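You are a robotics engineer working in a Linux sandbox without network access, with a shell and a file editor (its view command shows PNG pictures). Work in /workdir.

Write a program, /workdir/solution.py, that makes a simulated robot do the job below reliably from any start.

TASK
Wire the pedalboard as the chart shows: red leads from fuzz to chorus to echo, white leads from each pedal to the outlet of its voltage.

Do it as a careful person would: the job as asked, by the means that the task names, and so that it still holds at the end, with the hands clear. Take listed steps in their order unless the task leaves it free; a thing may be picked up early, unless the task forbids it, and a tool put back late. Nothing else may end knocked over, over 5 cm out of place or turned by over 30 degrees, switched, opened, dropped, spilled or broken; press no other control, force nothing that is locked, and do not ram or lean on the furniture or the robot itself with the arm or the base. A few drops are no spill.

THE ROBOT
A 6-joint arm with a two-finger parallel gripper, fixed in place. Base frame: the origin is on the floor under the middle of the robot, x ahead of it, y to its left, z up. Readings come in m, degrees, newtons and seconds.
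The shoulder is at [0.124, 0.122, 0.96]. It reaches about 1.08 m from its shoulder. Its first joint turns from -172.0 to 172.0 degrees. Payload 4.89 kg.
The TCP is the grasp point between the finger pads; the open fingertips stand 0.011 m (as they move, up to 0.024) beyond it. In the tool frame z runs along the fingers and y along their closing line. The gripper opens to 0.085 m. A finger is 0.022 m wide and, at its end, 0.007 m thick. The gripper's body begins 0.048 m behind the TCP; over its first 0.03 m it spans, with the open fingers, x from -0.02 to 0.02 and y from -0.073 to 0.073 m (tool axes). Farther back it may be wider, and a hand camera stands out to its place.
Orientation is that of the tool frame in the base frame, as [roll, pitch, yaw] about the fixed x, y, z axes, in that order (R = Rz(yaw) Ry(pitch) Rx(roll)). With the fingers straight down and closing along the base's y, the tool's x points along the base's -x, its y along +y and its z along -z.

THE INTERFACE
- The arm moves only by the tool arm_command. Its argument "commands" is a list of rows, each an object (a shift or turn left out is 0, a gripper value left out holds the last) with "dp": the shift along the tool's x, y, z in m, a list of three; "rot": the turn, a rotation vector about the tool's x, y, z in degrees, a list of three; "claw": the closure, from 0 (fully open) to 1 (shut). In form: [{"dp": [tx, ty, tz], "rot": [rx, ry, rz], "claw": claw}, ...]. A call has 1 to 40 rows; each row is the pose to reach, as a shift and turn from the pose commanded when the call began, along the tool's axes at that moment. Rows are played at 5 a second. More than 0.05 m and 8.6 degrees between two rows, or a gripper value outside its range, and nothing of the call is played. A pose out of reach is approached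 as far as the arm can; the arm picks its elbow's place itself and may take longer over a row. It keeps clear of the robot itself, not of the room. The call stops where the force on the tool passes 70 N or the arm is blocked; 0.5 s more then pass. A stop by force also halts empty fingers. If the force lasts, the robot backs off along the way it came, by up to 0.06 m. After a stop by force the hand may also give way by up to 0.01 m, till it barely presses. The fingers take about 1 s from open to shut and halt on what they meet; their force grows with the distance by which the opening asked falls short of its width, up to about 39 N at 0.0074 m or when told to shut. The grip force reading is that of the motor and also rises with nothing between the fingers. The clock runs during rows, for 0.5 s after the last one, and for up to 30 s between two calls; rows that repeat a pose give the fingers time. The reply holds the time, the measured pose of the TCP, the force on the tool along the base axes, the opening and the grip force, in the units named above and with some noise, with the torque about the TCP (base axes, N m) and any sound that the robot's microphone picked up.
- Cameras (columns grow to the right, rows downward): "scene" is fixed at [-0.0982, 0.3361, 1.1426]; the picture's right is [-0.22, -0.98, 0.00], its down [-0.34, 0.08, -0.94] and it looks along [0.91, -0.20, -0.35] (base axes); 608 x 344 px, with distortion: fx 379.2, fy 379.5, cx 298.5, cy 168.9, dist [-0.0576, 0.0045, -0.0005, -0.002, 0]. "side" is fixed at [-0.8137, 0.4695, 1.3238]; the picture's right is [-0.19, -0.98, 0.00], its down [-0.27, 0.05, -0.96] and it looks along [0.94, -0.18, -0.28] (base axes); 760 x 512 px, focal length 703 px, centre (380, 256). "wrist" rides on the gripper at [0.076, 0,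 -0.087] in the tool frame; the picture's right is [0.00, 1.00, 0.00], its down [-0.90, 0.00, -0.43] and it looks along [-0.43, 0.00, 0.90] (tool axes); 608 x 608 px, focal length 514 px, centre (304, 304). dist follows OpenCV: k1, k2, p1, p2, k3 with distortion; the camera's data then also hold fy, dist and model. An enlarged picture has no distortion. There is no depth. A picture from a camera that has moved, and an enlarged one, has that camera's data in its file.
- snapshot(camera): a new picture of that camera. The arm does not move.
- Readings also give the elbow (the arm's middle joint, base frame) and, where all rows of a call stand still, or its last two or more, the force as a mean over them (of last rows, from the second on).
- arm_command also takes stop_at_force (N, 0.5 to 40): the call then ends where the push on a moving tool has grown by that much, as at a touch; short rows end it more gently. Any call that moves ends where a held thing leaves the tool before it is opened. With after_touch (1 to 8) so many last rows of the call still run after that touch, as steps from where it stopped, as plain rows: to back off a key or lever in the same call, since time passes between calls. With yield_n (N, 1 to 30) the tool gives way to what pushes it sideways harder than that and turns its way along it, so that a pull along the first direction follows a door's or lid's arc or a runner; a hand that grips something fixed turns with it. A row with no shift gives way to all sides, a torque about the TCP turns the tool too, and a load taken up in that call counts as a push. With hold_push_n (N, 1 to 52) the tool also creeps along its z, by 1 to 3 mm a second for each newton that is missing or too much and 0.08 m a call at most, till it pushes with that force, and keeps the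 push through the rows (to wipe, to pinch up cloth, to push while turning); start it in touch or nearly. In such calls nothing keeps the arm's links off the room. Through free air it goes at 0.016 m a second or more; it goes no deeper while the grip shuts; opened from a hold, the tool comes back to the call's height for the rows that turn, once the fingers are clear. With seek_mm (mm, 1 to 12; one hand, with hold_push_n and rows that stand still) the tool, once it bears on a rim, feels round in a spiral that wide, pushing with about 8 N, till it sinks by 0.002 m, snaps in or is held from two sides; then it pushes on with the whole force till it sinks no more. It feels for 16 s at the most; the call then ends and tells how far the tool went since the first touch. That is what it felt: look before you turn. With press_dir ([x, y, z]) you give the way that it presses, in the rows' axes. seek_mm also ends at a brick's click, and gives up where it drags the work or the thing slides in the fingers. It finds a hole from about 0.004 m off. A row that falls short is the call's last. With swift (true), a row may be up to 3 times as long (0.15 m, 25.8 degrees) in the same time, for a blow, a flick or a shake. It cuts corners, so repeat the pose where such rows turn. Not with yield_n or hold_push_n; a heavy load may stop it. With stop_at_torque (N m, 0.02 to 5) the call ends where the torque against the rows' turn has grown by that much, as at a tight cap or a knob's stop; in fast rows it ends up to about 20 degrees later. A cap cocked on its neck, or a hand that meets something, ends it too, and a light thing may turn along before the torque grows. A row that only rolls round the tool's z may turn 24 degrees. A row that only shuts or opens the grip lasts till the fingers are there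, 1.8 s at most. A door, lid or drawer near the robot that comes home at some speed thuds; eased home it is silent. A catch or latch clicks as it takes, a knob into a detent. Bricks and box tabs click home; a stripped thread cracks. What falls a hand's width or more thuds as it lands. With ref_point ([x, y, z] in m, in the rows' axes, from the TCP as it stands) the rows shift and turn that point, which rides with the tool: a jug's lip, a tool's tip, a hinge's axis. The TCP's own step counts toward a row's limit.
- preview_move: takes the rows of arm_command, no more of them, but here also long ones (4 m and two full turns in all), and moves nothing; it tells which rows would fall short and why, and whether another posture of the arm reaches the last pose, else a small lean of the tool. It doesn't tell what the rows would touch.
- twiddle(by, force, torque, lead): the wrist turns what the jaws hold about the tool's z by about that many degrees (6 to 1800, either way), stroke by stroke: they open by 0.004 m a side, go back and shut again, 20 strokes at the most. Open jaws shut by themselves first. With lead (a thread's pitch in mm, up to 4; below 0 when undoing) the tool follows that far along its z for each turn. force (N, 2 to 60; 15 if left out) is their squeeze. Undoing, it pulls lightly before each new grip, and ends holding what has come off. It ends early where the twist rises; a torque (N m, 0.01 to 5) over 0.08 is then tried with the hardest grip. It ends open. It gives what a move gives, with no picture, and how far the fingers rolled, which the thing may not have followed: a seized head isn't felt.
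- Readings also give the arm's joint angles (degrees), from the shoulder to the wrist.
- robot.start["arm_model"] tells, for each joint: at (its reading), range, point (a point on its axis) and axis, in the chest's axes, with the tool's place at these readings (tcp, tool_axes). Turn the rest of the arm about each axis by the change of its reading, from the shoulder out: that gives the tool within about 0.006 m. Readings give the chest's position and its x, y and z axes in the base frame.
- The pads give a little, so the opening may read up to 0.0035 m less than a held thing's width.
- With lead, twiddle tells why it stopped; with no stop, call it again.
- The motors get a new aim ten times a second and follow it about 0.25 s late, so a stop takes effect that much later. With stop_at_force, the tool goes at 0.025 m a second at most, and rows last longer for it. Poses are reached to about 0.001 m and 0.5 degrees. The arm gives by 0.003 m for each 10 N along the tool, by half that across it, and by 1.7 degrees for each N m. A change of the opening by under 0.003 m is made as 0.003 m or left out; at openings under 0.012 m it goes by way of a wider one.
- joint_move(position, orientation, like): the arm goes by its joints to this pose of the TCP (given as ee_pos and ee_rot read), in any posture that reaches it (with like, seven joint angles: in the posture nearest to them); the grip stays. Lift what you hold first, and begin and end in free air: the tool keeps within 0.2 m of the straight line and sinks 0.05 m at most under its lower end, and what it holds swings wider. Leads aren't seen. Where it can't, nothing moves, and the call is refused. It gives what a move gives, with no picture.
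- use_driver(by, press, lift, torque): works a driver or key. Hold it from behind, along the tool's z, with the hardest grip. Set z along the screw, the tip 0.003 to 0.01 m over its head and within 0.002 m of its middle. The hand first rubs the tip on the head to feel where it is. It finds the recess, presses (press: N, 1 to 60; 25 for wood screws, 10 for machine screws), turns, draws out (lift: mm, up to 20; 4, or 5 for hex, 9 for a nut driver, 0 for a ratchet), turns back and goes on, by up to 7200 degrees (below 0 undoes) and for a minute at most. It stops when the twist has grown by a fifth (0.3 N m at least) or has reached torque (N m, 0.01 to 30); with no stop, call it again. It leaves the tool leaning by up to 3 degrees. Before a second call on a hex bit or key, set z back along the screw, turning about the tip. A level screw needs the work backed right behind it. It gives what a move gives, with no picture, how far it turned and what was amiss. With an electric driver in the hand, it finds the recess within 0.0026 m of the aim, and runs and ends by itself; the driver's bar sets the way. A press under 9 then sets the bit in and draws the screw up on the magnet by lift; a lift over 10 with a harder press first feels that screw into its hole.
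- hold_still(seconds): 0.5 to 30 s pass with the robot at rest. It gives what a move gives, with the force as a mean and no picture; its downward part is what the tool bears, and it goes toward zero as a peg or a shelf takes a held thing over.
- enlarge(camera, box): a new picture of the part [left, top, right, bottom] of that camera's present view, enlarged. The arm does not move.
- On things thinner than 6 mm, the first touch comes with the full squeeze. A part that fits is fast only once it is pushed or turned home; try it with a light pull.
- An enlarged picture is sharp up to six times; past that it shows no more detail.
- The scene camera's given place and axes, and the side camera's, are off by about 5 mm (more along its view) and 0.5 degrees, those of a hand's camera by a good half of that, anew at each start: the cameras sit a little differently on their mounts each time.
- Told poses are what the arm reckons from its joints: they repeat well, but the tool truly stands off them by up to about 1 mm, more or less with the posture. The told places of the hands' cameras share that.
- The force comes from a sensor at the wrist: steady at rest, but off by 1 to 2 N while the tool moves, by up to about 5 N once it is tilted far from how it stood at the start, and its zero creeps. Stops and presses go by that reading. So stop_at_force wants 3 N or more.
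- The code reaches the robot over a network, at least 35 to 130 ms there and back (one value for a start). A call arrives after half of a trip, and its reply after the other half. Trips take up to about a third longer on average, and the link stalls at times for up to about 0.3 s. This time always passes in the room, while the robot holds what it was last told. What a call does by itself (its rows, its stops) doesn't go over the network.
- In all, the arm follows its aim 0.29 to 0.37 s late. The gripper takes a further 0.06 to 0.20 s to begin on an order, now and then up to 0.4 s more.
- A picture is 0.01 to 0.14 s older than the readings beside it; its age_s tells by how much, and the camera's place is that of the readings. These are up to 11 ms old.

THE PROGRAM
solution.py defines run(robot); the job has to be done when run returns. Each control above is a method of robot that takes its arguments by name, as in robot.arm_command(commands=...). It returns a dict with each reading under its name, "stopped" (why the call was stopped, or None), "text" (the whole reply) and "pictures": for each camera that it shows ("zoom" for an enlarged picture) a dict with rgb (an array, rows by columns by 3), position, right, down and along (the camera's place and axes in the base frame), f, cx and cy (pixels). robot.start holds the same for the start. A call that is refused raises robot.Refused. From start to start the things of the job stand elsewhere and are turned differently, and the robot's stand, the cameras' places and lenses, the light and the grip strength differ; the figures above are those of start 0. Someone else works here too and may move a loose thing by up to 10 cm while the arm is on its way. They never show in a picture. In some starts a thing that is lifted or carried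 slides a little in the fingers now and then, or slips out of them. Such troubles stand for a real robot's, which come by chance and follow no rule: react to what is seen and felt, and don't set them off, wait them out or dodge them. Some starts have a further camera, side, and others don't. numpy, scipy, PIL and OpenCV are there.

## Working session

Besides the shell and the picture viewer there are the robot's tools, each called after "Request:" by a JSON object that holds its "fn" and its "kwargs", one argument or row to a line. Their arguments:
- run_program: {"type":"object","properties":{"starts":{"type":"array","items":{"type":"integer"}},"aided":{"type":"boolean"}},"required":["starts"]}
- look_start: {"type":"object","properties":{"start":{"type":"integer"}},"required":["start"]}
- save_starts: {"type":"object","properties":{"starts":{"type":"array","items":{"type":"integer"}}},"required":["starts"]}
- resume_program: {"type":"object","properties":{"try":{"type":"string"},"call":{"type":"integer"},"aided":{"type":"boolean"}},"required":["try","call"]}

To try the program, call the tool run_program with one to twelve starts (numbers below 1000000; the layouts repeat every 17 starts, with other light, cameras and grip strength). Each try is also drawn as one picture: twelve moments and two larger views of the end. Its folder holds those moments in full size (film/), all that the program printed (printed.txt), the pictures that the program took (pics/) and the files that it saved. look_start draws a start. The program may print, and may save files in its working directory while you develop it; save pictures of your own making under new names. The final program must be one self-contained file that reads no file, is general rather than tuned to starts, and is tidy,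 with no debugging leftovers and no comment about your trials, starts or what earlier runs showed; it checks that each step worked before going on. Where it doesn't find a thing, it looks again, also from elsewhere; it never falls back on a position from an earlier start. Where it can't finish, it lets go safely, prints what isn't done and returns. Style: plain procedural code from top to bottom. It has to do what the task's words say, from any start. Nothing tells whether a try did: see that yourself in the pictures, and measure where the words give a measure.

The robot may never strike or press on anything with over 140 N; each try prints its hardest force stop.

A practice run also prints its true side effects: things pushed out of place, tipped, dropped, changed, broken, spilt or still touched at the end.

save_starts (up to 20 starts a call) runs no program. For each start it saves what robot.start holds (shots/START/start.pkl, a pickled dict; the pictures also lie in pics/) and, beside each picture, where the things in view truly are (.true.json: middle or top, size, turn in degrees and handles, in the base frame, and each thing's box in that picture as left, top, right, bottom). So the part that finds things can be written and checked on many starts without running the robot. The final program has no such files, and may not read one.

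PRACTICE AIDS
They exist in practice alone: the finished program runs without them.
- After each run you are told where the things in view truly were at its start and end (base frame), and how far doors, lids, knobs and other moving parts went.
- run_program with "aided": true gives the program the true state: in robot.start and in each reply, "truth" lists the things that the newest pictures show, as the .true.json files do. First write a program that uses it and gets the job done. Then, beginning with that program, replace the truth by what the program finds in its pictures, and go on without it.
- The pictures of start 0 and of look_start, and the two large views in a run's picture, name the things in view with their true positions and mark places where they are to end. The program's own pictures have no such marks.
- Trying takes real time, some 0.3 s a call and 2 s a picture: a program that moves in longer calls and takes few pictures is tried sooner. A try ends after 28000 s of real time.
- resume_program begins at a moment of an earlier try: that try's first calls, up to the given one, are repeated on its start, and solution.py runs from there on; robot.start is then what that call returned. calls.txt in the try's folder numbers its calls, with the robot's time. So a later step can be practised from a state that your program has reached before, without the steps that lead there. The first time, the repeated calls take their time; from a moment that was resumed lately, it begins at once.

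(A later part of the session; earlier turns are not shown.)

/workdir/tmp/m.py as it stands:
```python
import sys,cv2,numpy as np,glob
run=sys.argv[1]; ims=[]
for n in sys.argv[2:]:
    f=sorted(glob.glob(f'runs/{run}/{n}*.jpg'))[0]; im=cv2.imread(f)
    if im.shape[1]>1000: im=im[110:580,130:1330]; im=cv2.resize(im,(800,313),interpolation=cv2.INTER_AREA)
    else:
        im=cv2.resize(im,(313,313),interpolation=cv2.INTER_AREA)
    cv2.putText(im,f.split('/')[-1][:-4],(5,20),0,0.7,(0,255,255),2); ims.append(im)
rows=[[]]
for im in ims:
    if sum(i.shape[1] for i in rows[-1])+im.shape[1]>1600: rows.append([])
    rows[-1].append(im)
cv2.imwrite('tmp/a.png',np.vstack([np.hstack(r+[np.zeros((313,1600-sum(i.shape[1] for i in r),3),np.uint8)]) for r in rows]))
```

Request:
{"fn": "run_program", "kwargs": {
  "starts": [25,26,27,28,36,40]
}}

```text
start 25: the program ran to its end; ended at 1150 s after 526 calls; force stops 0; side effects: none; picture: runs/017_start25/film.png
truly, at the start (base frame, m): patch lead middle [0.75, 0.076, 0.743]; patch plug middle [0.606, 0.216, 0.746], turned 48.0 degrees; patch plug middle [0.894, -0.065, 0.746], turned 48.0 degrees; patch lead middle [0.719, 0.049, 0.743]; patch plug middle [0.574, 0.188, 0.746], turned 49.0 degrees; patch plug middle [0.865, -0.09, 0.746], turned 48.0 degrees; power lead middle [0.766, -0.05, 0.742]; power plug middle [0.594, 0.113, 0.746], turned -134.0 degrees; power plug middle [0.936, -0.212, 0.746], turned -134.0 degrees; power lead middle [0.741, -0.079, 0.742]; power plug middle [0.564, 0.077, 0.746], turned -131.0 degrees; power plug middle [0.917, -0.235, 0.746], turned -132.0 degrees; power lead middle [0.593, 0.029, 0.742]; power plug middle [0.439, 0.208, 0.746], turned -139.0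 degrees; power plug middle [0.747, -0.149, 0.746], turned -139.0 degrees; pedalboard middle [0.871, 0.128, 0.781], turned -47.0 degrees
truly, at the end (base frame, m): patch lead middle [0.687, 0.059, 0.764]; patch plug middle [0.69, 0.202, 0.781], turned -97.0 degrees; patch plug middle [0.834, 0.047, 0.781], turned 132.0 degrees; patch lead middle [0.818, -0.103, 0.762]; patch plug middle [0.882, -0.006, 0.781], turned -48.0 degrees; patch plug middle [0.93, -0.058, 0.781], turned -28.0 degrees; power lead middle [0.774, -0.048, 0.764]; power plug middle [0.758, 0.121, 0.781], turned 138.0 degrees; power plug middle [0.95, -0.088, 0.781], turned 133.0 degrees; power lead middle [0.74, -0.033, 0.761]; power plug middle [0.782, 0.095, 0.781], turned 134.0 degrees; power plug middle [0.854, 0.016, 0.781], turned -53.0 degrees; power lead middle [0.602, 0.112, 0.76]; power plug middle [0.662, 0.226, 0.781], turned 148.0 degrees; power plug middle [0.734, 0.148, 0.781], turned 135.0 degrees
   w 13  69 -104 [-21.   0.   0.] > 0 -112 -36
6 SHIFT red 5 -111 -50
   w 13  5 -111 [-8.  0.  0.] > -90 -75 -38
7 PLUG -79 -71 -22 > chorus -1 m 145
     313.0 35 -40 61 w 0.0128 [] in row 11: the force on the tool changed b
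8 PLUG 148 -78 -88 > echo -1 m 157
     370.5 177 -38 60 w 0.0124 [] in row 13: the force on the tool changed b
9 SHIFT red -129 -130 76
   w 13  -129 -130 [-62.   0.   0.] > -120 -88 -77
     414.3 -115 -132 45 w 0.0128 [] in row 2: the force on the tool changed by
the lead was held back or lost on the way
10 SHIFT red -111 -133 75
   w 5 bare -4 -162 [-61.   0.   0.] > 47 -128 -61
11 SHIFT red -62 -122 57
   w 13 bare -67 -119 [-80.   0.   0.] > -95 -72 -80
the fingers did not come down on the bare bench
12 SHIFT red -62 -122 57
   w 13  -57 -125 [-80.   0.   0.] > -115 -91 -80
the fingers do not hold what they should
     515.5 -57 -125 37 w 0.0 [] in row 2: the force on the tool changed by
13 SHIFT red -63 -119 57
   w 5 bare -5 -159 [-80.   0.   0.] > 163 -115 -80
14 PLUG 43 -90 34 > chorus 1 m 141 tilt 7.9 z 9
     610.7 107 -35 59 w 0.0124 [] in row 15: the force on the tool changed b
     614.8 107 -26 59 w 0.0124 [] in row 18: the force on the tool changed b
    at -9.8 [-0.   0.1] NO SNAP Fmax 2
15 PRESS ('chorus', 1) 0.009146746897973079
  gaps [-0.7, 0.8, 11.1, 9.9, 9.1, 9.7]
16 PLUG -174 -138 93 > supply 0 m 137
     708.0 -71 -22 62 w 0.0112 ['ch: [0.0025, 0.0018, 0.0003]'] in row 10: it sank and bears again, or is 
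17 SHIFT white 320 -109 -95
   w 11 bare 322 -109 [-53.  12.   0.] > 242 -175 -53
18 PLUG 240 -176 -100 > echo 0 m 136
     802.4 212 -26 61 w 0.0116 [] in row 9: the force on the tool changed by
     811.6 212 -15 62 w 0.0112 ['ch: [0.0061, 0.0069, 0.0006]', 'heard: snap'] in row 10: it sank and bears again, or is 
19 PLUG 290 -124 -81 > chorus 0 m 145
     873.4 70 -26 61 w 0.0112 [] in row 9: the force on the tool changed by
     880.5 71 -20 62 w 0.0116 ['ch: [0.0027, 0.0019, 0.0005]'] in row 10: it sank and bears again, or is 
20 SHIFT white -172 -232 93
   w 11  -172 -232 [-45.   0.   0.] > -180 -175 -45
21 PLUG -180 -176 82 > supply 1 m 132
     979.5 -35 -27 61 w 0.0112 [] in row 8: the force on the tool changed by
     989.2 -36 -16 61 w 0.0112 [' touch: [0.0063, 0.007, 0.0]', 'heard: snap'] in row 10: it sank and bears again, or is 
22 PLUG -350 -190 82 > fuzz 0 m 142
23 PLUG 142 -207 -86 > supply -1 m 145
  gaps [-0.4, -2.6, -3.4, -3.2, -3.4, -3.3, -3.7, -1.3, -1.9, -0.6]
The pedalboard is wired.

start 26: the program ran to its end; ended at 948 s after 422 calls; force stops 1, the hardest at 97 N; side effects: pb patch1 was torn off its end; picture: runs/017_start26/film.png
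truly, at the start (base frame, m): patch lead middle [0.736, 0.277, 0.744]; patch plug middle [0.589, 0.414, 0.746], turned -135.0 degrees; patch plug middle [0.883, 0.14, 0.746], turned 48.0 degrees; patch lead middle [0.82, 0.169, 0.744]; patch plug middle [0.665, 0.297, 0.746], turned -130.0 degrees; patch plug middle [0.97, 0.036, 0.746], turned 49.0 degrees; power lead middle [0.713, 0.211, 0.742]; power plug middle [0.544, 0.375, 0.746], turned -134.0 degrees; power plug middle [0.882, 0.047, 0.746], turned -134.0 degrees; power lead middle [0.835, 0.148, 0.742]; power plug middle [0.707, 0.346, 0.746], turned -145.0 degrees; power plug middle [0.959, -0.053, 0.746], turned -148.0 degrees; power lead middle [0.668, 0.142, 0.742]; power plug middle [0.492, 0.298, 0.746], turned -132.0 degrees; power plug middle [0.844, -0.015, 0.746], turned -132.0 degrees
truly, at the end (base frame, m): patch lead middle [0.699, 0.193, 0.782]; patch plug middle [0.623, 0.329, 0.788], turned 13.0 degrees; patch plug middle [0.8, 0.214, 0.788], turned 159.0 degrees; patch lead middle [0.779, 0.008, 0.748]; patch plug middle [0.822, 0.161, 0.707], turned 98.0 degrees; patch plug middle [0.92, 0.137, 0.788], turned -114.0 degrees; power lead middle [0.702, 0.204, 0.742]; power plug middle [0.54, 0.375, 0.746], turned 38.0 degrees; power plug middle [0.88, 0.05, 0.746], turned -123.0 degrees; power lead middle [0.851, 0.122, 0.742]; power plug middle [0.692, 0.294, 0.745], turned 59.0 degrees; power plug middle [0.971, -0.077, 0.746], turned 26.0 degrees; power lead middle [0.669, 0.143, 0.742]; power plug middle [0.492, 0.299, 0.746], turned -109.0 degrees; power plug middle [0.844, -0.014, 0.746], turned 45.0 degrees
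9 [] in row 4: the force on the tool changed by
the lead was held back or lost on the way
     604.0 85 -104 59 w 0.0129 [] in row 14: the force on the tool changed b
the pedalboard has been moved
  board [-2.8  1.3] -0.34
12 SHIFT red 51 -83 -14
   w 13  50 -89 [43.  0.  0.] > 114 -138 -32
     638.1 60 -82 30 w 0.0069 ['heard: rip'] in row 1: the force on the tool passed its
the fingers do not hold what they should
  board [ 1.9 -0. ] 0.19
13 SHIFT red 8 -345 126
   w 5 bare 61 -306 [3. 0. 0.] > 111 -168 -27
the fingers did not come down on the bare bench
14 SHIFT red 8 -345 126
   w 5 bare 62 -306 [3. 0. 0.] > 111 -168 -27
the fingers did not come down on the bare bench
15 SHIFT red 8 -345 126
   w 5 bare 74 -296 [9. 0. 0.] > 126 -166 -21
the fingers did not come down on the bare bench
16 SHIFT red 8 -345 126
   w 5 bare 85 -286 [14.  0.  0.] > 142 -162 -16
the fingers did not come down on the bare bench
17 SHIFT red 8 -345 126
   w 5 bare 94 -277 [14.  0.  0.] > 153 -159 -16
the fingers did not come down on the bare bench
18 SHIFT red 8 -345 126
   w 5 bare 102 -268 [12.  0.  0.] > 165 -155 -18
the fingers did not come down on the bare bench
19 SHIFT red 8 -345 126
   w 5 bare 113 -257 [10.  0.  0.] > 180 -151 -20
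the fingers did not come down on the bare bench
20 SHIFT red 8 -345 126
   w 5 bare 61 -306 [3. 0. 0.] > 111 -168 -27
the fingers did not come down on the bare bench
21 SHIFT red 8 -345 126
   w 5 bare 74 -297 [6. 0. 0.] > 127 -166 -24
the fingers did not come down on the bare bench
22 SHIFT red 8 -345 126
   w 5 bare 85 -286 [13.  0.  0.] > 142 -163 -17
the fingers did not come down on the bare bench
23 SHIFT red 8 -345 126
   w 5 bare 94 -277 [14.  0.  0.] > 153 -159 -16
the fingers did not come down on the bare bench
24 SHIFT red 8 -345 126
   w 5 bare 102 -268 [12.  0.  0.] > 165 -155 -18
the fingers did not come down on the bare bench
25 SHIFT red 8 -345 126
   w 5 bare 113 -257 [13.  0.  0.] > 180 -151 -17
the fingers did not come down on the bare bench
26 SHIFT red 8 -345 126
   w 5 bare 61 -307 [3. 0. 0.] > 111 -168 -27
the fingers did not come down on the bare bench
27 SHIFT red 8 -345 126
   w 5 bare 71 -299 [6. 0. 0.] > 123 -167 -24
the fingers did not come down on the bare bench
28 SHIFT red 8 -345 126
   w 5 bare 83 -288 [12.  0.  0.] > 138 -164 -18
the fingers did not come down on the bare bench
Not done: [[('chorus', 1), ('echo', -1)], [('echo', 0), ('supply', 0)], [('chorus', 0), ('supply', 1)], [('fuzz', 0), ('supply', -1)]]

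start 27: the program ran to its end; ended at 1287 s after 558 calls; force stops 0; side effects: none; picture: runs/017_start27/film.png
truly, at the start (base frame, m): patch lead middle [0.704, 0.321, 0.743]; patch plug middle [0.595, 0.49, 0.748], turned -55.0 degrees; patch plug middle [0.812, 0.152, 0.746], turned 35.0 degrees; patch lead middle [0.819, 0.112, 0.744]; patch plug middle [0.672, 0.247, 0.746], turned 43.0 degrees; patch plug middle [0.984, -0.004, 0.746], turned -124.0 degrees; power lead middle [0.725, 0.198, 0.742]; power plug middle [0.596, 0.395, 0.746], turned -148.0 degrees; power plug middle [0.844, -0.004, 0.746], turned 30.0 degrees; power lead middle [0.745, 0.109, 0.742]; power plug middle [0.586, 0.283, 0.746], turned -137.0 degrees; power plug middle [0.904, -0.065, 0.746], turned -137.0 degrees; power lead middle [0.573, 0.153, 0.742]; power plug middle [0.416, 0.328, 0.746], turned -138.0 degrees; power plug middle [0.73, -0.023, 0.746], turned -138.0 degrees
truly, at the end (base frame, m): patch lead middle [0.841, 0.096, 0.779]; patch plug middle [0.953, 0.096, 0.781], turned 136.0 degrees; patch plug middle [0.902, 0.144, 0.781], turned 137.0 degrees; patch lead middle [0.718, 0.184, 0.772]; patch plug middle [0.695, 0.337, 0.781], turned -45.0 degrees; patch plug middle [0.85, 0.193, 0.781], turned -41.0 degrees; power lead middle [0.797, 0.101, 0.762]; power plug middle [0.769, 0.261, 0.781], turned 138.0 degrees; power plug middle [0.976, 0.068, 0.781], turned 136.0 degrees; power lead middle [0.757, 0.106, 0.77]; power plug middle [0.795, 0.237, 0.781], turned 145.0 degrees; power plug middle [0.873, 0.164, 0.781], turned 139.0 degrees; power lead middle [0.615, 0.24, 0.763]; power plug middle [0.665, 0.358, 0.781], turned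 -24.0 degrees; power plug middle [0.742, 0.286, 0.781], turned 68.0 degrees
9 98 w 0.0129 [] in row 12: the force on the tool changed b
the lead was held back or lost on the way
  board [ 1.3 -2.4] 0.59
3 PLUG 257 -61 -81 > chorus -1 m 156
4 PLUG -169 -95 35 > fuzz 1 m 127
     241.3 -179 -17 60 w 0.0129 [] in row 4: the force on the tool changed by
    at -0.2 [-2.1 -0.3] NO SNAP Fmax 16
  board [-2.2  4.7] -1.06
5 PRESS ('fuzz', 1) 0.008676245848637826
  gaps [7.4, 9.1, 8.7, 8.8]
6 SHIFT red -23 -92 -89
   w 13  -23 -92 [-43.   0.   0.] > -15 -175 -43
7 PLUG -23 -173 -103 > echo -1 m 118
     358.0 -38 -156 153 w 0.0122 [] in row 10: the force on the tool changed b
the lead was held back or lost on the way
8 PLUG -56 -172 -143 > chorus 1 m 57 tilt 7.2 z 9
     409.0 -39 -151 165 w 0.0129 [] in row 13: the force on the tool changed b
the lead was held back or lost on the way
  board [ 0.6 -1.3] 0.29
9 SHIFT red -332 26 67
   w 13 bare -334 22 [113.   0. -10.] > -301 -78 113
     448.3 -324 17 49 w 0.0129 [] in row 2: the force on the tool changed by
the lead was held back or lost on the way
     449.8 -324 19 45 w 0.0129 [] in row 5: the force on the tool changed by
  board [ 1.  -1.6] 0.37
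10 SHIFT red -322 45 51
   w 13 bare -324 42 [ 98.   0. -10.] > -302 -78 98
     488.9 -302 -77 79 w 0.0129 [] in row 3: the force on the tool changed by
11 SHIFT red -57 -149 -142
   w 13  -57 -149 [84.  0.  0.] > 30 -175 130
12 PLUG 28 -180 -93 > chorus 1 m 2
the plug is not where it seemed to be
14 SHIFT red -193 -100 109
   w 13  -193 -100 [-24.   0.   0.] > -165 -162 -39
the plug is not where it seemed to be
the plug is not where it seemed to be
17 SHIFT red -171 -165 135
   w 13  -171 -165 [1. 0. 0.] > -90 -175 -44
18 SHIFT red -152 -206 151
   w 13 bare -152 -206 [18.  0.  0.] > -195 -100 -57
19 PLUG -186 -100 108 > echo -1 m 125
20 PLUG -291 -51 81 > supply 0 m 139
21 SHIFT white 167 -160 -130
   w 11  162 -156 [-83.   0.   0.] > 144 -174 -53
22 PLUG 150 -175 -112 > echo 0 m 117
     993.6 214 -20 61 w 0.0112 ['h: [0.0054, 0.0055, -0.0007]', 'heard: snap'] in row 10: it sank and bears again, or is 
23 PLUG -223 -123 86 > supply 1 m 148
24 PLUG 273 -168 -110 > chorus 0 m 134
25 PLUG -374 -205 85 > fuzz 0 m 133
     1171.1 -213 -24 61 w 0.0112 [] in row 10: the force on the tool changed b
     1184.5 -212 -16 62 w 0.0112 ['ch: [0.0051, 0.0042, 0.0002]', 'heard: snap'] in row 10: it sank and bears again, or is 
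26 PLUG 123 -252 -101 > supply -1 m 136
  gaps [0.6, 0.1, 0.8, -0.1, 0.1, -2.6, -0.3, -0.6, -1.3, -0.7]
The pedalboard is wired.

start 28: the program ran to its end; ended at 824 s after 404 calls; force stops 0; side effects: none; picture: runs/017_start28/film.png
truly, at the start (base frame, m): patch lead middle [0.721, 0.227, 0.743]; patch plug middle [0.576, 0.367, 0.746], turned 48.0 degrees; patch plug middle [0.865, 0.087, 0.746], turned 48.0 degrees; patch lead middle [0.793, 0.099, 0.743]; patch plug middle [0.651, 0.241, 0.746], turned 47.0 degrees; patch plug middle [0.934, -0.043, 0.746], turned 47.0 degrees; power lead middle [0.6, 0.216, 0.743]; power plug middle [0.412, 0.355, 0.746], turned -134.0 degrees; power plug middle [0.788, 0.077, 0.746], turned -141.0 degrees; power lead middle [0.61, 0.16, 0.743]; power plug middle [0.493, 0.364, 0.746], turned -161.0 degrees; power plug middle [0.741, -0.035, 0.746], turned -140.0 degrees; power lead middle [0.643, 0.108, 0.743]; power plug middle [0.507, 0.295, 0.746], turned 118.0 degrees; power plug middle [0.788, -0.073, 0.746], turned -154.0 degrees
truly, at the end (base frame, m): patch lead middle [0.608, 0.066, 0.786]; patch plug middle [0.516, 0.196, 0.787], turned -30.0 degrees; patch plug middle [0.699, 0.09, 0.784], turned 149.0 degrees; patch lead middle [0.718, -0.057, 0.757]; patch plug middle [0.7, 0.06, 0.794], turned -166.0 degrees; patch plug middle [0.825, 0.023, 0.782], turned 40.0 degrees; power lead middle [0.599, 0.193, 0.743]; power plug middle [0.42, 0.335, 0.746], turned -146.0 degrees; power plug middle [0.78, 0.048, 0.746], turned 47.0 degrees; power lead middle [0.6, 0.144, 0.744]; power plug middle [0.46, 0.331, 0.746], turned 50.0 degrees; power plug middle [0.73, -0.052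, 0.746], turned -144.0 degrees; power lead middle [0.648, 0.084, 0.742]; power plug middle [0.489, 0.258, 0.745], turned -40.0 degrees; power plug middle [0.803, -0.092, 0.746], turned 41.0 degrees
FT red -22 -98 37
   w 13  -26 -93 [86.  0.  0.] > -66 -74 131
8 PLUG -63 -78 51 > chorus 1 m 155
     407.0 -10 -124 112 w 0.0128 [] in row 9: the force on the tool changed by
the lead was held back or lost on the way
9 PLUG -26 -116 47 > chorus 1 m 152
     447.8 1 -137 55 w 0.0128 [] in row 3: the force on the tool changed by
the lead was held back or lost on the way
the pedalboard has been moved
  board [ 0.2 -1.2] -0.31
10 PLUG -25 -103 42 > chorus 1 m 153
     493.8 6 -133 83 w 0.0128 [] in row 6: the force on the tool changed by
the lead was held back or lost on the way
the pedalboard has been moved
  board [ 0.9 -1.5] -0.65
11 SHIFT red 11 -67 29
   w 13  15 -75 [79. 24.  0.] > 114 -77 124
     541.7 108 -78 68 w 0.0128 [] in row 6: the force on the tool changed by
the pedalboard has been moved
  board [ 1.5 -1.7] -0.61
the plug is not where it seemed to be
the pedalboard has been moved
  board [-0.3 -0.1] -0.83
the plug is not where it seemed to be
14 SHIFT red 57 -15 6
   w 5 bare 72 -136 [75.  0.  0.] > 255 -196 75
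the fingers did not come down on the bare bench
15 SHIFT red 57 -15 6
   w 5 bare 77 -152 [76.  0.  0.] > 280 -183 106
the fingers did not come down on the bare bench
the plug is not where it seemed to be
the plug is not where it seemed to be
18 SHIFT red 57 -15 6
   w 5 bare 72 -136 [75.  0.  0.] > 255 -196 75
the fingers did not come down on the bare bench
19 SHIFT red 57 -15 6
   w 5 bare 76 -151 [77.  0.  0.] > 280 -183 107
the fingers did not come down on the bare bench
20 SHIFT red 57 -16 6
   w 5 bare 83 -171 [-88.   0.   0.] > 295 -196 -58
the fingers did not come down on the bare bench
21 SHIFT red 57 -13 5
   w 5 bare 91 -180 [-69.   0.   0.] > 323 -169 -24
the fingers did not come down on the bare bench
22 SHIFT red 57 -13 5
   w 5 bare 102 -187 [-49.   0.   0.] > 334 -166 -4
the fingers did not come down on the bare bench
23 SHIFT red 57 -13 5
   w 5 bare 114 -188 [-31.   0.   0.] > 331 -199 -1
the fingers did not come down on the bare bench
24 SHIFT red 60 -12 3
   w 5 bare 70 -133 [75.  0.  0.] > 249 -196 75
the fingers did not come down on the bare bench
25 SHIFT red 56 -13 6
   w 5 bare 73 -146 [76.  0.  0.] > 276 -199 91
the fingers did not come down on the bare bench
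26 SHIFT red 58 -12 5
   w 5 bare 78 -160 [82.  0.  0.] > 287 -193 112
the fingers did not come down on the bare bench
Not done: [[('chorus', 1), ('echo', -1)], [('echo', 0), ('supply', 0)], [('chorus', 0), ('supply', 1)], [('fuzz', 0), ('supply', -1)]]

start 36: the program ran to its end; ended at 842 s after 393 calls; force stops 0; side effects: none; picture: runs/017_start36/film.png
truly, at the start (base frame, m): patch lead middle [0.497, 0.204, 0.743]; patch plug middle [0.356, 0.347, 0.746], turned 47.0 degrees; patch plug middle [0.639, 0.061, 0.746], turned 46.0 degrees; patch lead middle [0.581, 0.094, 0.743]; patch plug middle [0.437, 0.234, 0.746], turned 48.0 degrees; patch plug middle [0.725, -0.047, 0.746], turned 47.0 degrees; power lead middle [0.453, 0.16, 0.743]; power plug middle [0.281, 0.317, 0.746], turned -133.0 degrees; power plug middle [0.582, -0.028, 0.746], turned 126.0 degrees; power lead middle [0.544, 0.044, 0.742]; power plug middle [0.385, 0.2, 0.746], turned -151.0 degrees; power plug middle [0.726, -0.092, 0.746], turned -141.0 degrees; power lead middle [0.453, 0.052, 0.742]; power plug middle [0.296, 0.228, 0.746], turned -138.0 degrees; power plug middle [0.611, -0.123, 0.746], turned -138.0 degrees; pedalboard middle [0.673, 0.215, 0.781], turned -47.0 degrees
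truly, at the end (base frame, m): patch lead middle [0.498, 0.139, 0.764]; patch plug middle [0.492, 0.287, 0.781], turned 169.0 degrees; patch plug middle [0.637, 0.133, 0.781], turned 132.0 degrees; patch lead middle [0.616, 0.034, 0.764]; patch plug middle [0.686, 0.08, 0.781], turned 131.0 degrees; patch plug middle [0.733, 0.029, 0.781], turned 113.0 degrees; power lead middle [0.519, 0.085, 0.762]; power plug middle [0.585, 0.18, 0.781], turned -47.0 degrees; power plug middle [0.657, 0.103, 0.781], turned 133.0 degrees; power lead middle [0.581, 0.037, 0.758]; power plug middle [0.56, 0.207, 0.781], turned 134.0 degrees; power plug middle [0.754, -0.001, 0.781], turned 128.0 degrees; power lead middle [0.405, 0.196, 0.759]; power plug middle [0.463, 0.31, 0.781], turned 142.0 degrees; power plug middle [0.536, 0.233, 0.781], turned 135.0 degrees
1 PLUG -304 -66 92 > fuzz 1 m 156
2 SHIFT red 114 -56 -57
   w 13  111 -58 [-14.  12.   0.] > 116 -126 -29
     116.9 74 -98 83 w 0.0 [] in row 7: the held thing left the tool; th
the lead was held back or lost on the way
3 SHIFT red 88 -103 -68
   w 13  88 -103 [-24.   0.   0.] > 45 -100 -40
4 PLUG 55 -99 -53 > chorus -1 m 156
5 PLUG 212 -59 -83 > echo -1 m 154
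6 SHIFT red -129 -100 72
   w 13  -134 -98 [-64.   0.   0.] > -126 -73 -64
7 PLUG -120 -76 71 > chorus 1 m 158
     367.4 107 -24 60 w 0.0127 [] in row 11: the force on the tool changed b
    at -8.0 [ 0.1 -0.4] NO SNAP Fmax 4
8 PRESS ('chorus', 1) 0.008842940002661386
  gaps [-1.5, -0.2, 9.5, 8.9, 9.2, 8.8]
9 PLUG 264 -97 -91 > echo 0 m 130
10 PLUG -188 -161 89 > supply 0 m 135
11 PLUG -344 -140 95 > supply 1 m 135
12 PLUG 124 -174 -133 > chorus 0 m 49 tilt -2.8 z 6
13 PLUG -269 -191 89 > fuzz 0 m 139
14 SHIFT white 166 -202 -92
   w 11 bare 166 -202 [-49.   0.   0.] > 150 -175 -49
15 PLUG 149 -177 -87 > supply -1 m 151 tilt -2.4 z 6
  gaps [-0.3, -3.4, -1.1, -0.9, -1.2, -1.5, -1.2, -1.4, -3.4, -1.1]
The pedalboard is wired.

start 40: the program ran to its end; ended at 758 s after 355 calls; force stops 0; side effects: none; picture: runs/017_start40/film.png
truly, at the start (base frame, m): patch lead middle [0.764, 0.278, 0.743]; patch plug middle [0.623, 0.42, 0.746], turned 44.0 degrees; patch plug middle [0.92, 0.151, 0.746], turned 56.0 degrees; patch lead middle [0.744, 0.225, 0.744]; patch plug middle [0.608, 0.373, 0.746], turned 54.0 degrees; patch plug middle [0.894, 0.091, 0.746], turned 59.0 degrees; power lead middle [0.862, 0.141, 0.742]; power plug middle [0.662, 0.265, 0.746], turned -127.0 degrees; power plug middle [1.063, 0.019, 0.746], turned -120.0 degrees; power lead middle [0.796, 0.116, 0.742]; power plug middle [0.612, 0.263, 0.746], turned -130.0 degrees; power plug middle [0.981, -0.03, 0.746], turned -131.0 degrees; power lead middle [0.69, 0.124, 0.742]; power plug middle [0.516, 0.283, 0.746], turned -132.0 degrees; power plug middle [0.865, -0.035, 0.746], turned -132.0 degrees
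truly, at the end (base frame, m): patch lead middle [0.708, 0.26, 0.764]; patch plug middle [0.704, 0.41, 0.781], turned -154.0 degrees; patch plug middle [0.843, 0.25, 0.781], turned 130.0 degrees; patch lead middle [0.818, 0.149, 0.763]; patch plug middle [0.889, 0.195, 0.781], turned 129.0 degrees; patch plug middle [0.935, 0.142, 0.781], turned -1.0 degrees; power lead middle [0.779, 0.164, 0.759]; power plug middle [0.769, 0.327, 0.781], turned 131.0 degrees; power plug middle [0.955, 0.111, 0.781], turned 131.0 degrees; power lead middle [0.732, 0.184, 0.76]; power plug middle [0.793, 0.3, 0.781], turned 140.0 degrees; power plug middle [0.862, 0.219, 0.781], turned 130.0 degrees; power lead middle [0.614, 0.322, 0.759]; power plug middle [0.677, 0.435, 0.781], turned 136.0 degrees; power plug middle [0.746, 0.354, 0.781], turned 131.0 degrees
1 PLUG -228 -62 92 > fuzz 1 m 155
2 SHIFT red 116 -56 -61
   w 13  113 -58 [-21.  12.   0.] > 86 -113 -36
3 PLUG 93 -113 -64 > chorus -1 m 157
4 PLUG 181 -74 -79 > echo -1 m 157
5 PLUG -135 -111 81 > chorus 1 m 146
6 SHIFT white 356 10 -72
   w 4 bare 314 -7 [-35.  12.  10.] > 197 -154 -35
7 PLUG 245 -153 -82 > echo 0 m 116
8 SHIFT white -135 -153 150
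   w 11 bare -132 -148 [10.  0.  0.] > -144 -138 -50
9 PLUG -160 -141 132 > supply 0 m 101
10 PLUG -126 -175 99 > supply 1 m 144
11 PLUG 357 -80 -72 > chorus 0 m 139
12 PLUG -204 -234 97 > fuzz 0 m 129
13 PLUG 173 -187 -86 > supply -1 m 148
  gaps [-0.9, -1.7, -3.8, -1.5, -1.7, -1.6, -1.1, -2.1, -2.5, -1.1]
The pedalboard is wired.
```

```bash
cd /workdir; head -32 runs/017_start26/printed.txt | cut -c1-120; awk '$1+0>=575 && $1+0<=642' runs/017_start26/moves.txt | cut -c1-150; python3 tmp/m.py 017_start26 01s 04s 05s 06s 07s 08s 09s 10s 11s 12s
```

```text
1 PLUG -208 -89 94 > fuzz 1 m 155
2 SHIFT red 126 -73 -64
   w 13  126 -73 [-21.   0.   0.] > 105 -162 -36
     119.6 81 -95 80 w 0.0 [] in row 4: the held thing left the tool; th
the lead was held back or lost on the way
     122.3 81 -95 39 w 0.0 [] in row 11: the force on the tool changed b
3 SHIFT red 91 -90 -56
   w 5 bare -9 -142 [-24.   0.   0.] > -21 -186 -39
4 SHIFT red 76 -133 -52
   w 13  71 -137 [-9.  0.  0.] > 39 -176 -39
5 PLUG 53 -177 -67 > chorus -1 m 158
6 PLUG 305 -69 -85 > echo -1 m 155
     304.8 178 -45 60 w 0.0129 [] in row 11: the force on the tool changed b
     316.2 178 -37 54 w 0.0129 ['h: [0.0058, 0.0048, -0.0056]'] in row 10: it sank and bears again, or is 
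     318.4 178 -37 54 w 0.0129 [] in row 8: the force on the tool changed by
    at -20.2 [ 0.9 -5.9] NO SNAP Fmax 3
     325.3 177 -46 63 w 0.0129 [] in row 11: the force on the tool changed b
     342.9 177 -45 63 w 0.0129 ['h: [0.0001, 0.0003, -0.0002]'] 
     348.5 178 -43 56 w 0.0129 [] in row 11: the force on the tool changed b
     352.3 177 -35 57 w 0.0129 [] in row 17: the force on the tool changed b
    at -19.2 [ 0.2 -0.3] NO SNAP Fmax 3
   w 13 bare 306 -69 [-42.   3.   0.] > 286 -162 -42
the plug did not go into its jack
7 PLUG 286 -163 -87 > echo -1 m 150
8 PLUG -125 -142 80 > chorus 1 m 155 tilt 3.4 z 8
     466.8 -70 -149 98 w 0.0129 [] in row 7: the force on the tool changed by
the lead was held back or lost on the way
9 SHIFT red -70 -152 66
   w 13  -76 -150 [109.   0.   0.] > -95 -110 109
     501.6 -44 -163 67 w 0.0129 [] in row 4: the force on the tool changed by
the lead was held back or lost on the way
the pedalboard has been moved
576.0 [-63.5 -69.9  99.7] [97.5  3.2  0. ] F[ 0.3 -0.2  0. ] w0.024 [] 
579.6 [-64.  -69.9  32.1] [98.   3.2  0. ] F[ 0.4 -0.2  0.3] w0.024 [] 
581.6 [-63.7 -69.8  24.3] [98.   3.1 -0. ] F[ 0.6 -0.5  0.6] w0.024 [] stopped in row 7: the force on the tool changed by as much as was aske
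582.6 [-63.9 -69.7  25.2] [97.4  3.   0. ] F[0.6 0.  0.1] w0.024 [] 
584.5 [-63.9 -69.7  25.2] [97.4  3.   0. ] F[ 0.5  0.  -0.1] w0.0129 [] 
597.5 [104.5 -68.9  85.2] [49.3  2.4  0.1] F[-2.7 -1.2 -0.3] w0.0129 [] stopped in row 20: the force on the tool changed by as much as was ask
     597.5 104 -69 85 w 0.0129 [] in row 20: the force on the tool changed b
600.6 [  84.1 -104.3  112.3] [56.3  3.9  0.2] F[-2.6  2.7 -2.8] w0.0129 [] stopped in row 4: the force on the tool changed by as much as was aske
     600.6 84 -104 112 w 0.0129 [] in row 4: the force on the tool changed by
604.0 [  85.5 -104.4   58.6] [56.3  4.1  0.2] F[-0.6  2.   1.6] w0.0129 [] stopped in row 14: the force on the tool changed by as much as was ask
     604.0 85 -104 59 w 0.0129 [] in row 14: the force on the tool changed b
605.5 [  85.8 -105.5   58.3] [56.3  3.6  0.2] F[ 1.2 -0.5  0.4] w0.0243 [] 
608.3 [  85.6 -105.3  107.6] [56.3  3.6  0.2] F[ 0.6  0.1 -0.8] w0.0243 [] 
609.5 [  85.7 -105.4  150.5] [56.3  3.6  0.1] F[ 0.4 -0.2 -0.7] w0.0243 [] 
612.8 [ -13.9 -179.8  496.4] [49.3 -9.9  7.4] F[ 0.5 -0.2 -0.9] w0.0849 [] 
614.8 [  13.1 -178.1  496.7] [ 49.  -10.1  -7.6] F[-0.6  0.  -1.7] w0.0849 [] 
617.6 [  3.3 -87.7 489.9] [56.9 -2.8  0.2] F[ 0.3 -0.5 -0.3] w0.0849 [] 
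620.3 [ -12.5 -177.7  497.5] [ 57.1 -10.2   7.4] F[ 0.   0.  -0.4] w0.0849 [] 
622.3 [  12.3 -179.1  496.9] [ 56.9 -10.1  -7.5] F[-0.3  0.1 -1.7] w0.0849 [] 
628.1 [ 62.9 -38.8 168.7] [43.4 -7.7  0. ] F[-0.  -0.5 -0.3] w0.0399 [] 
630.7 [ 50.  -88.8  98.9] [42.9 -0.3  0. ] F[ 0.6 -0.1 -0.4] w0.0267 [] 
634.3 [ 50.1 -89.1  32.6] [43.4  0.2  0.2] F[ 0.2 -0.8  0.8] w0.0267 [] 
636.0 [ 50.  -89.1  26.9] [42.9 -0.2 -0.3] F[-0.2 -0.7  0.8] w0.0267 [] stopped in row 6: the force on the tool changed by as much as was aske
636.9 [ 50.2 -88.5  27. ] [42.9  0.2  0.3] F[-0.2 -1.2  0.3] w0.0267 [] 
638.1 [ 59.7 -81.5  30.3] [42.9  2.7 -1.3] F[-2.  -1.1  1.1] w0.0069 ['heard: rip'] stopped in row 1: the force on the tool passed its limit at 97 N (
     638.1 60 -82 30 w 0.0069 ['heard: rip'] in row 1: the force on the tool passed its
639.2 [ 60.2 -81.   28.9] [42.9  2.7 -1.3] F[-1.7 -0.7  1.2] w0.0069 [] stopped in row 1: the force on the tool changed by as much as was aske
640.7 [ 60.7 -81.1  28.4] [42.9  2.8 -1.3] F[-0.8 -1.7  0.8] w0.0177 [] 
```

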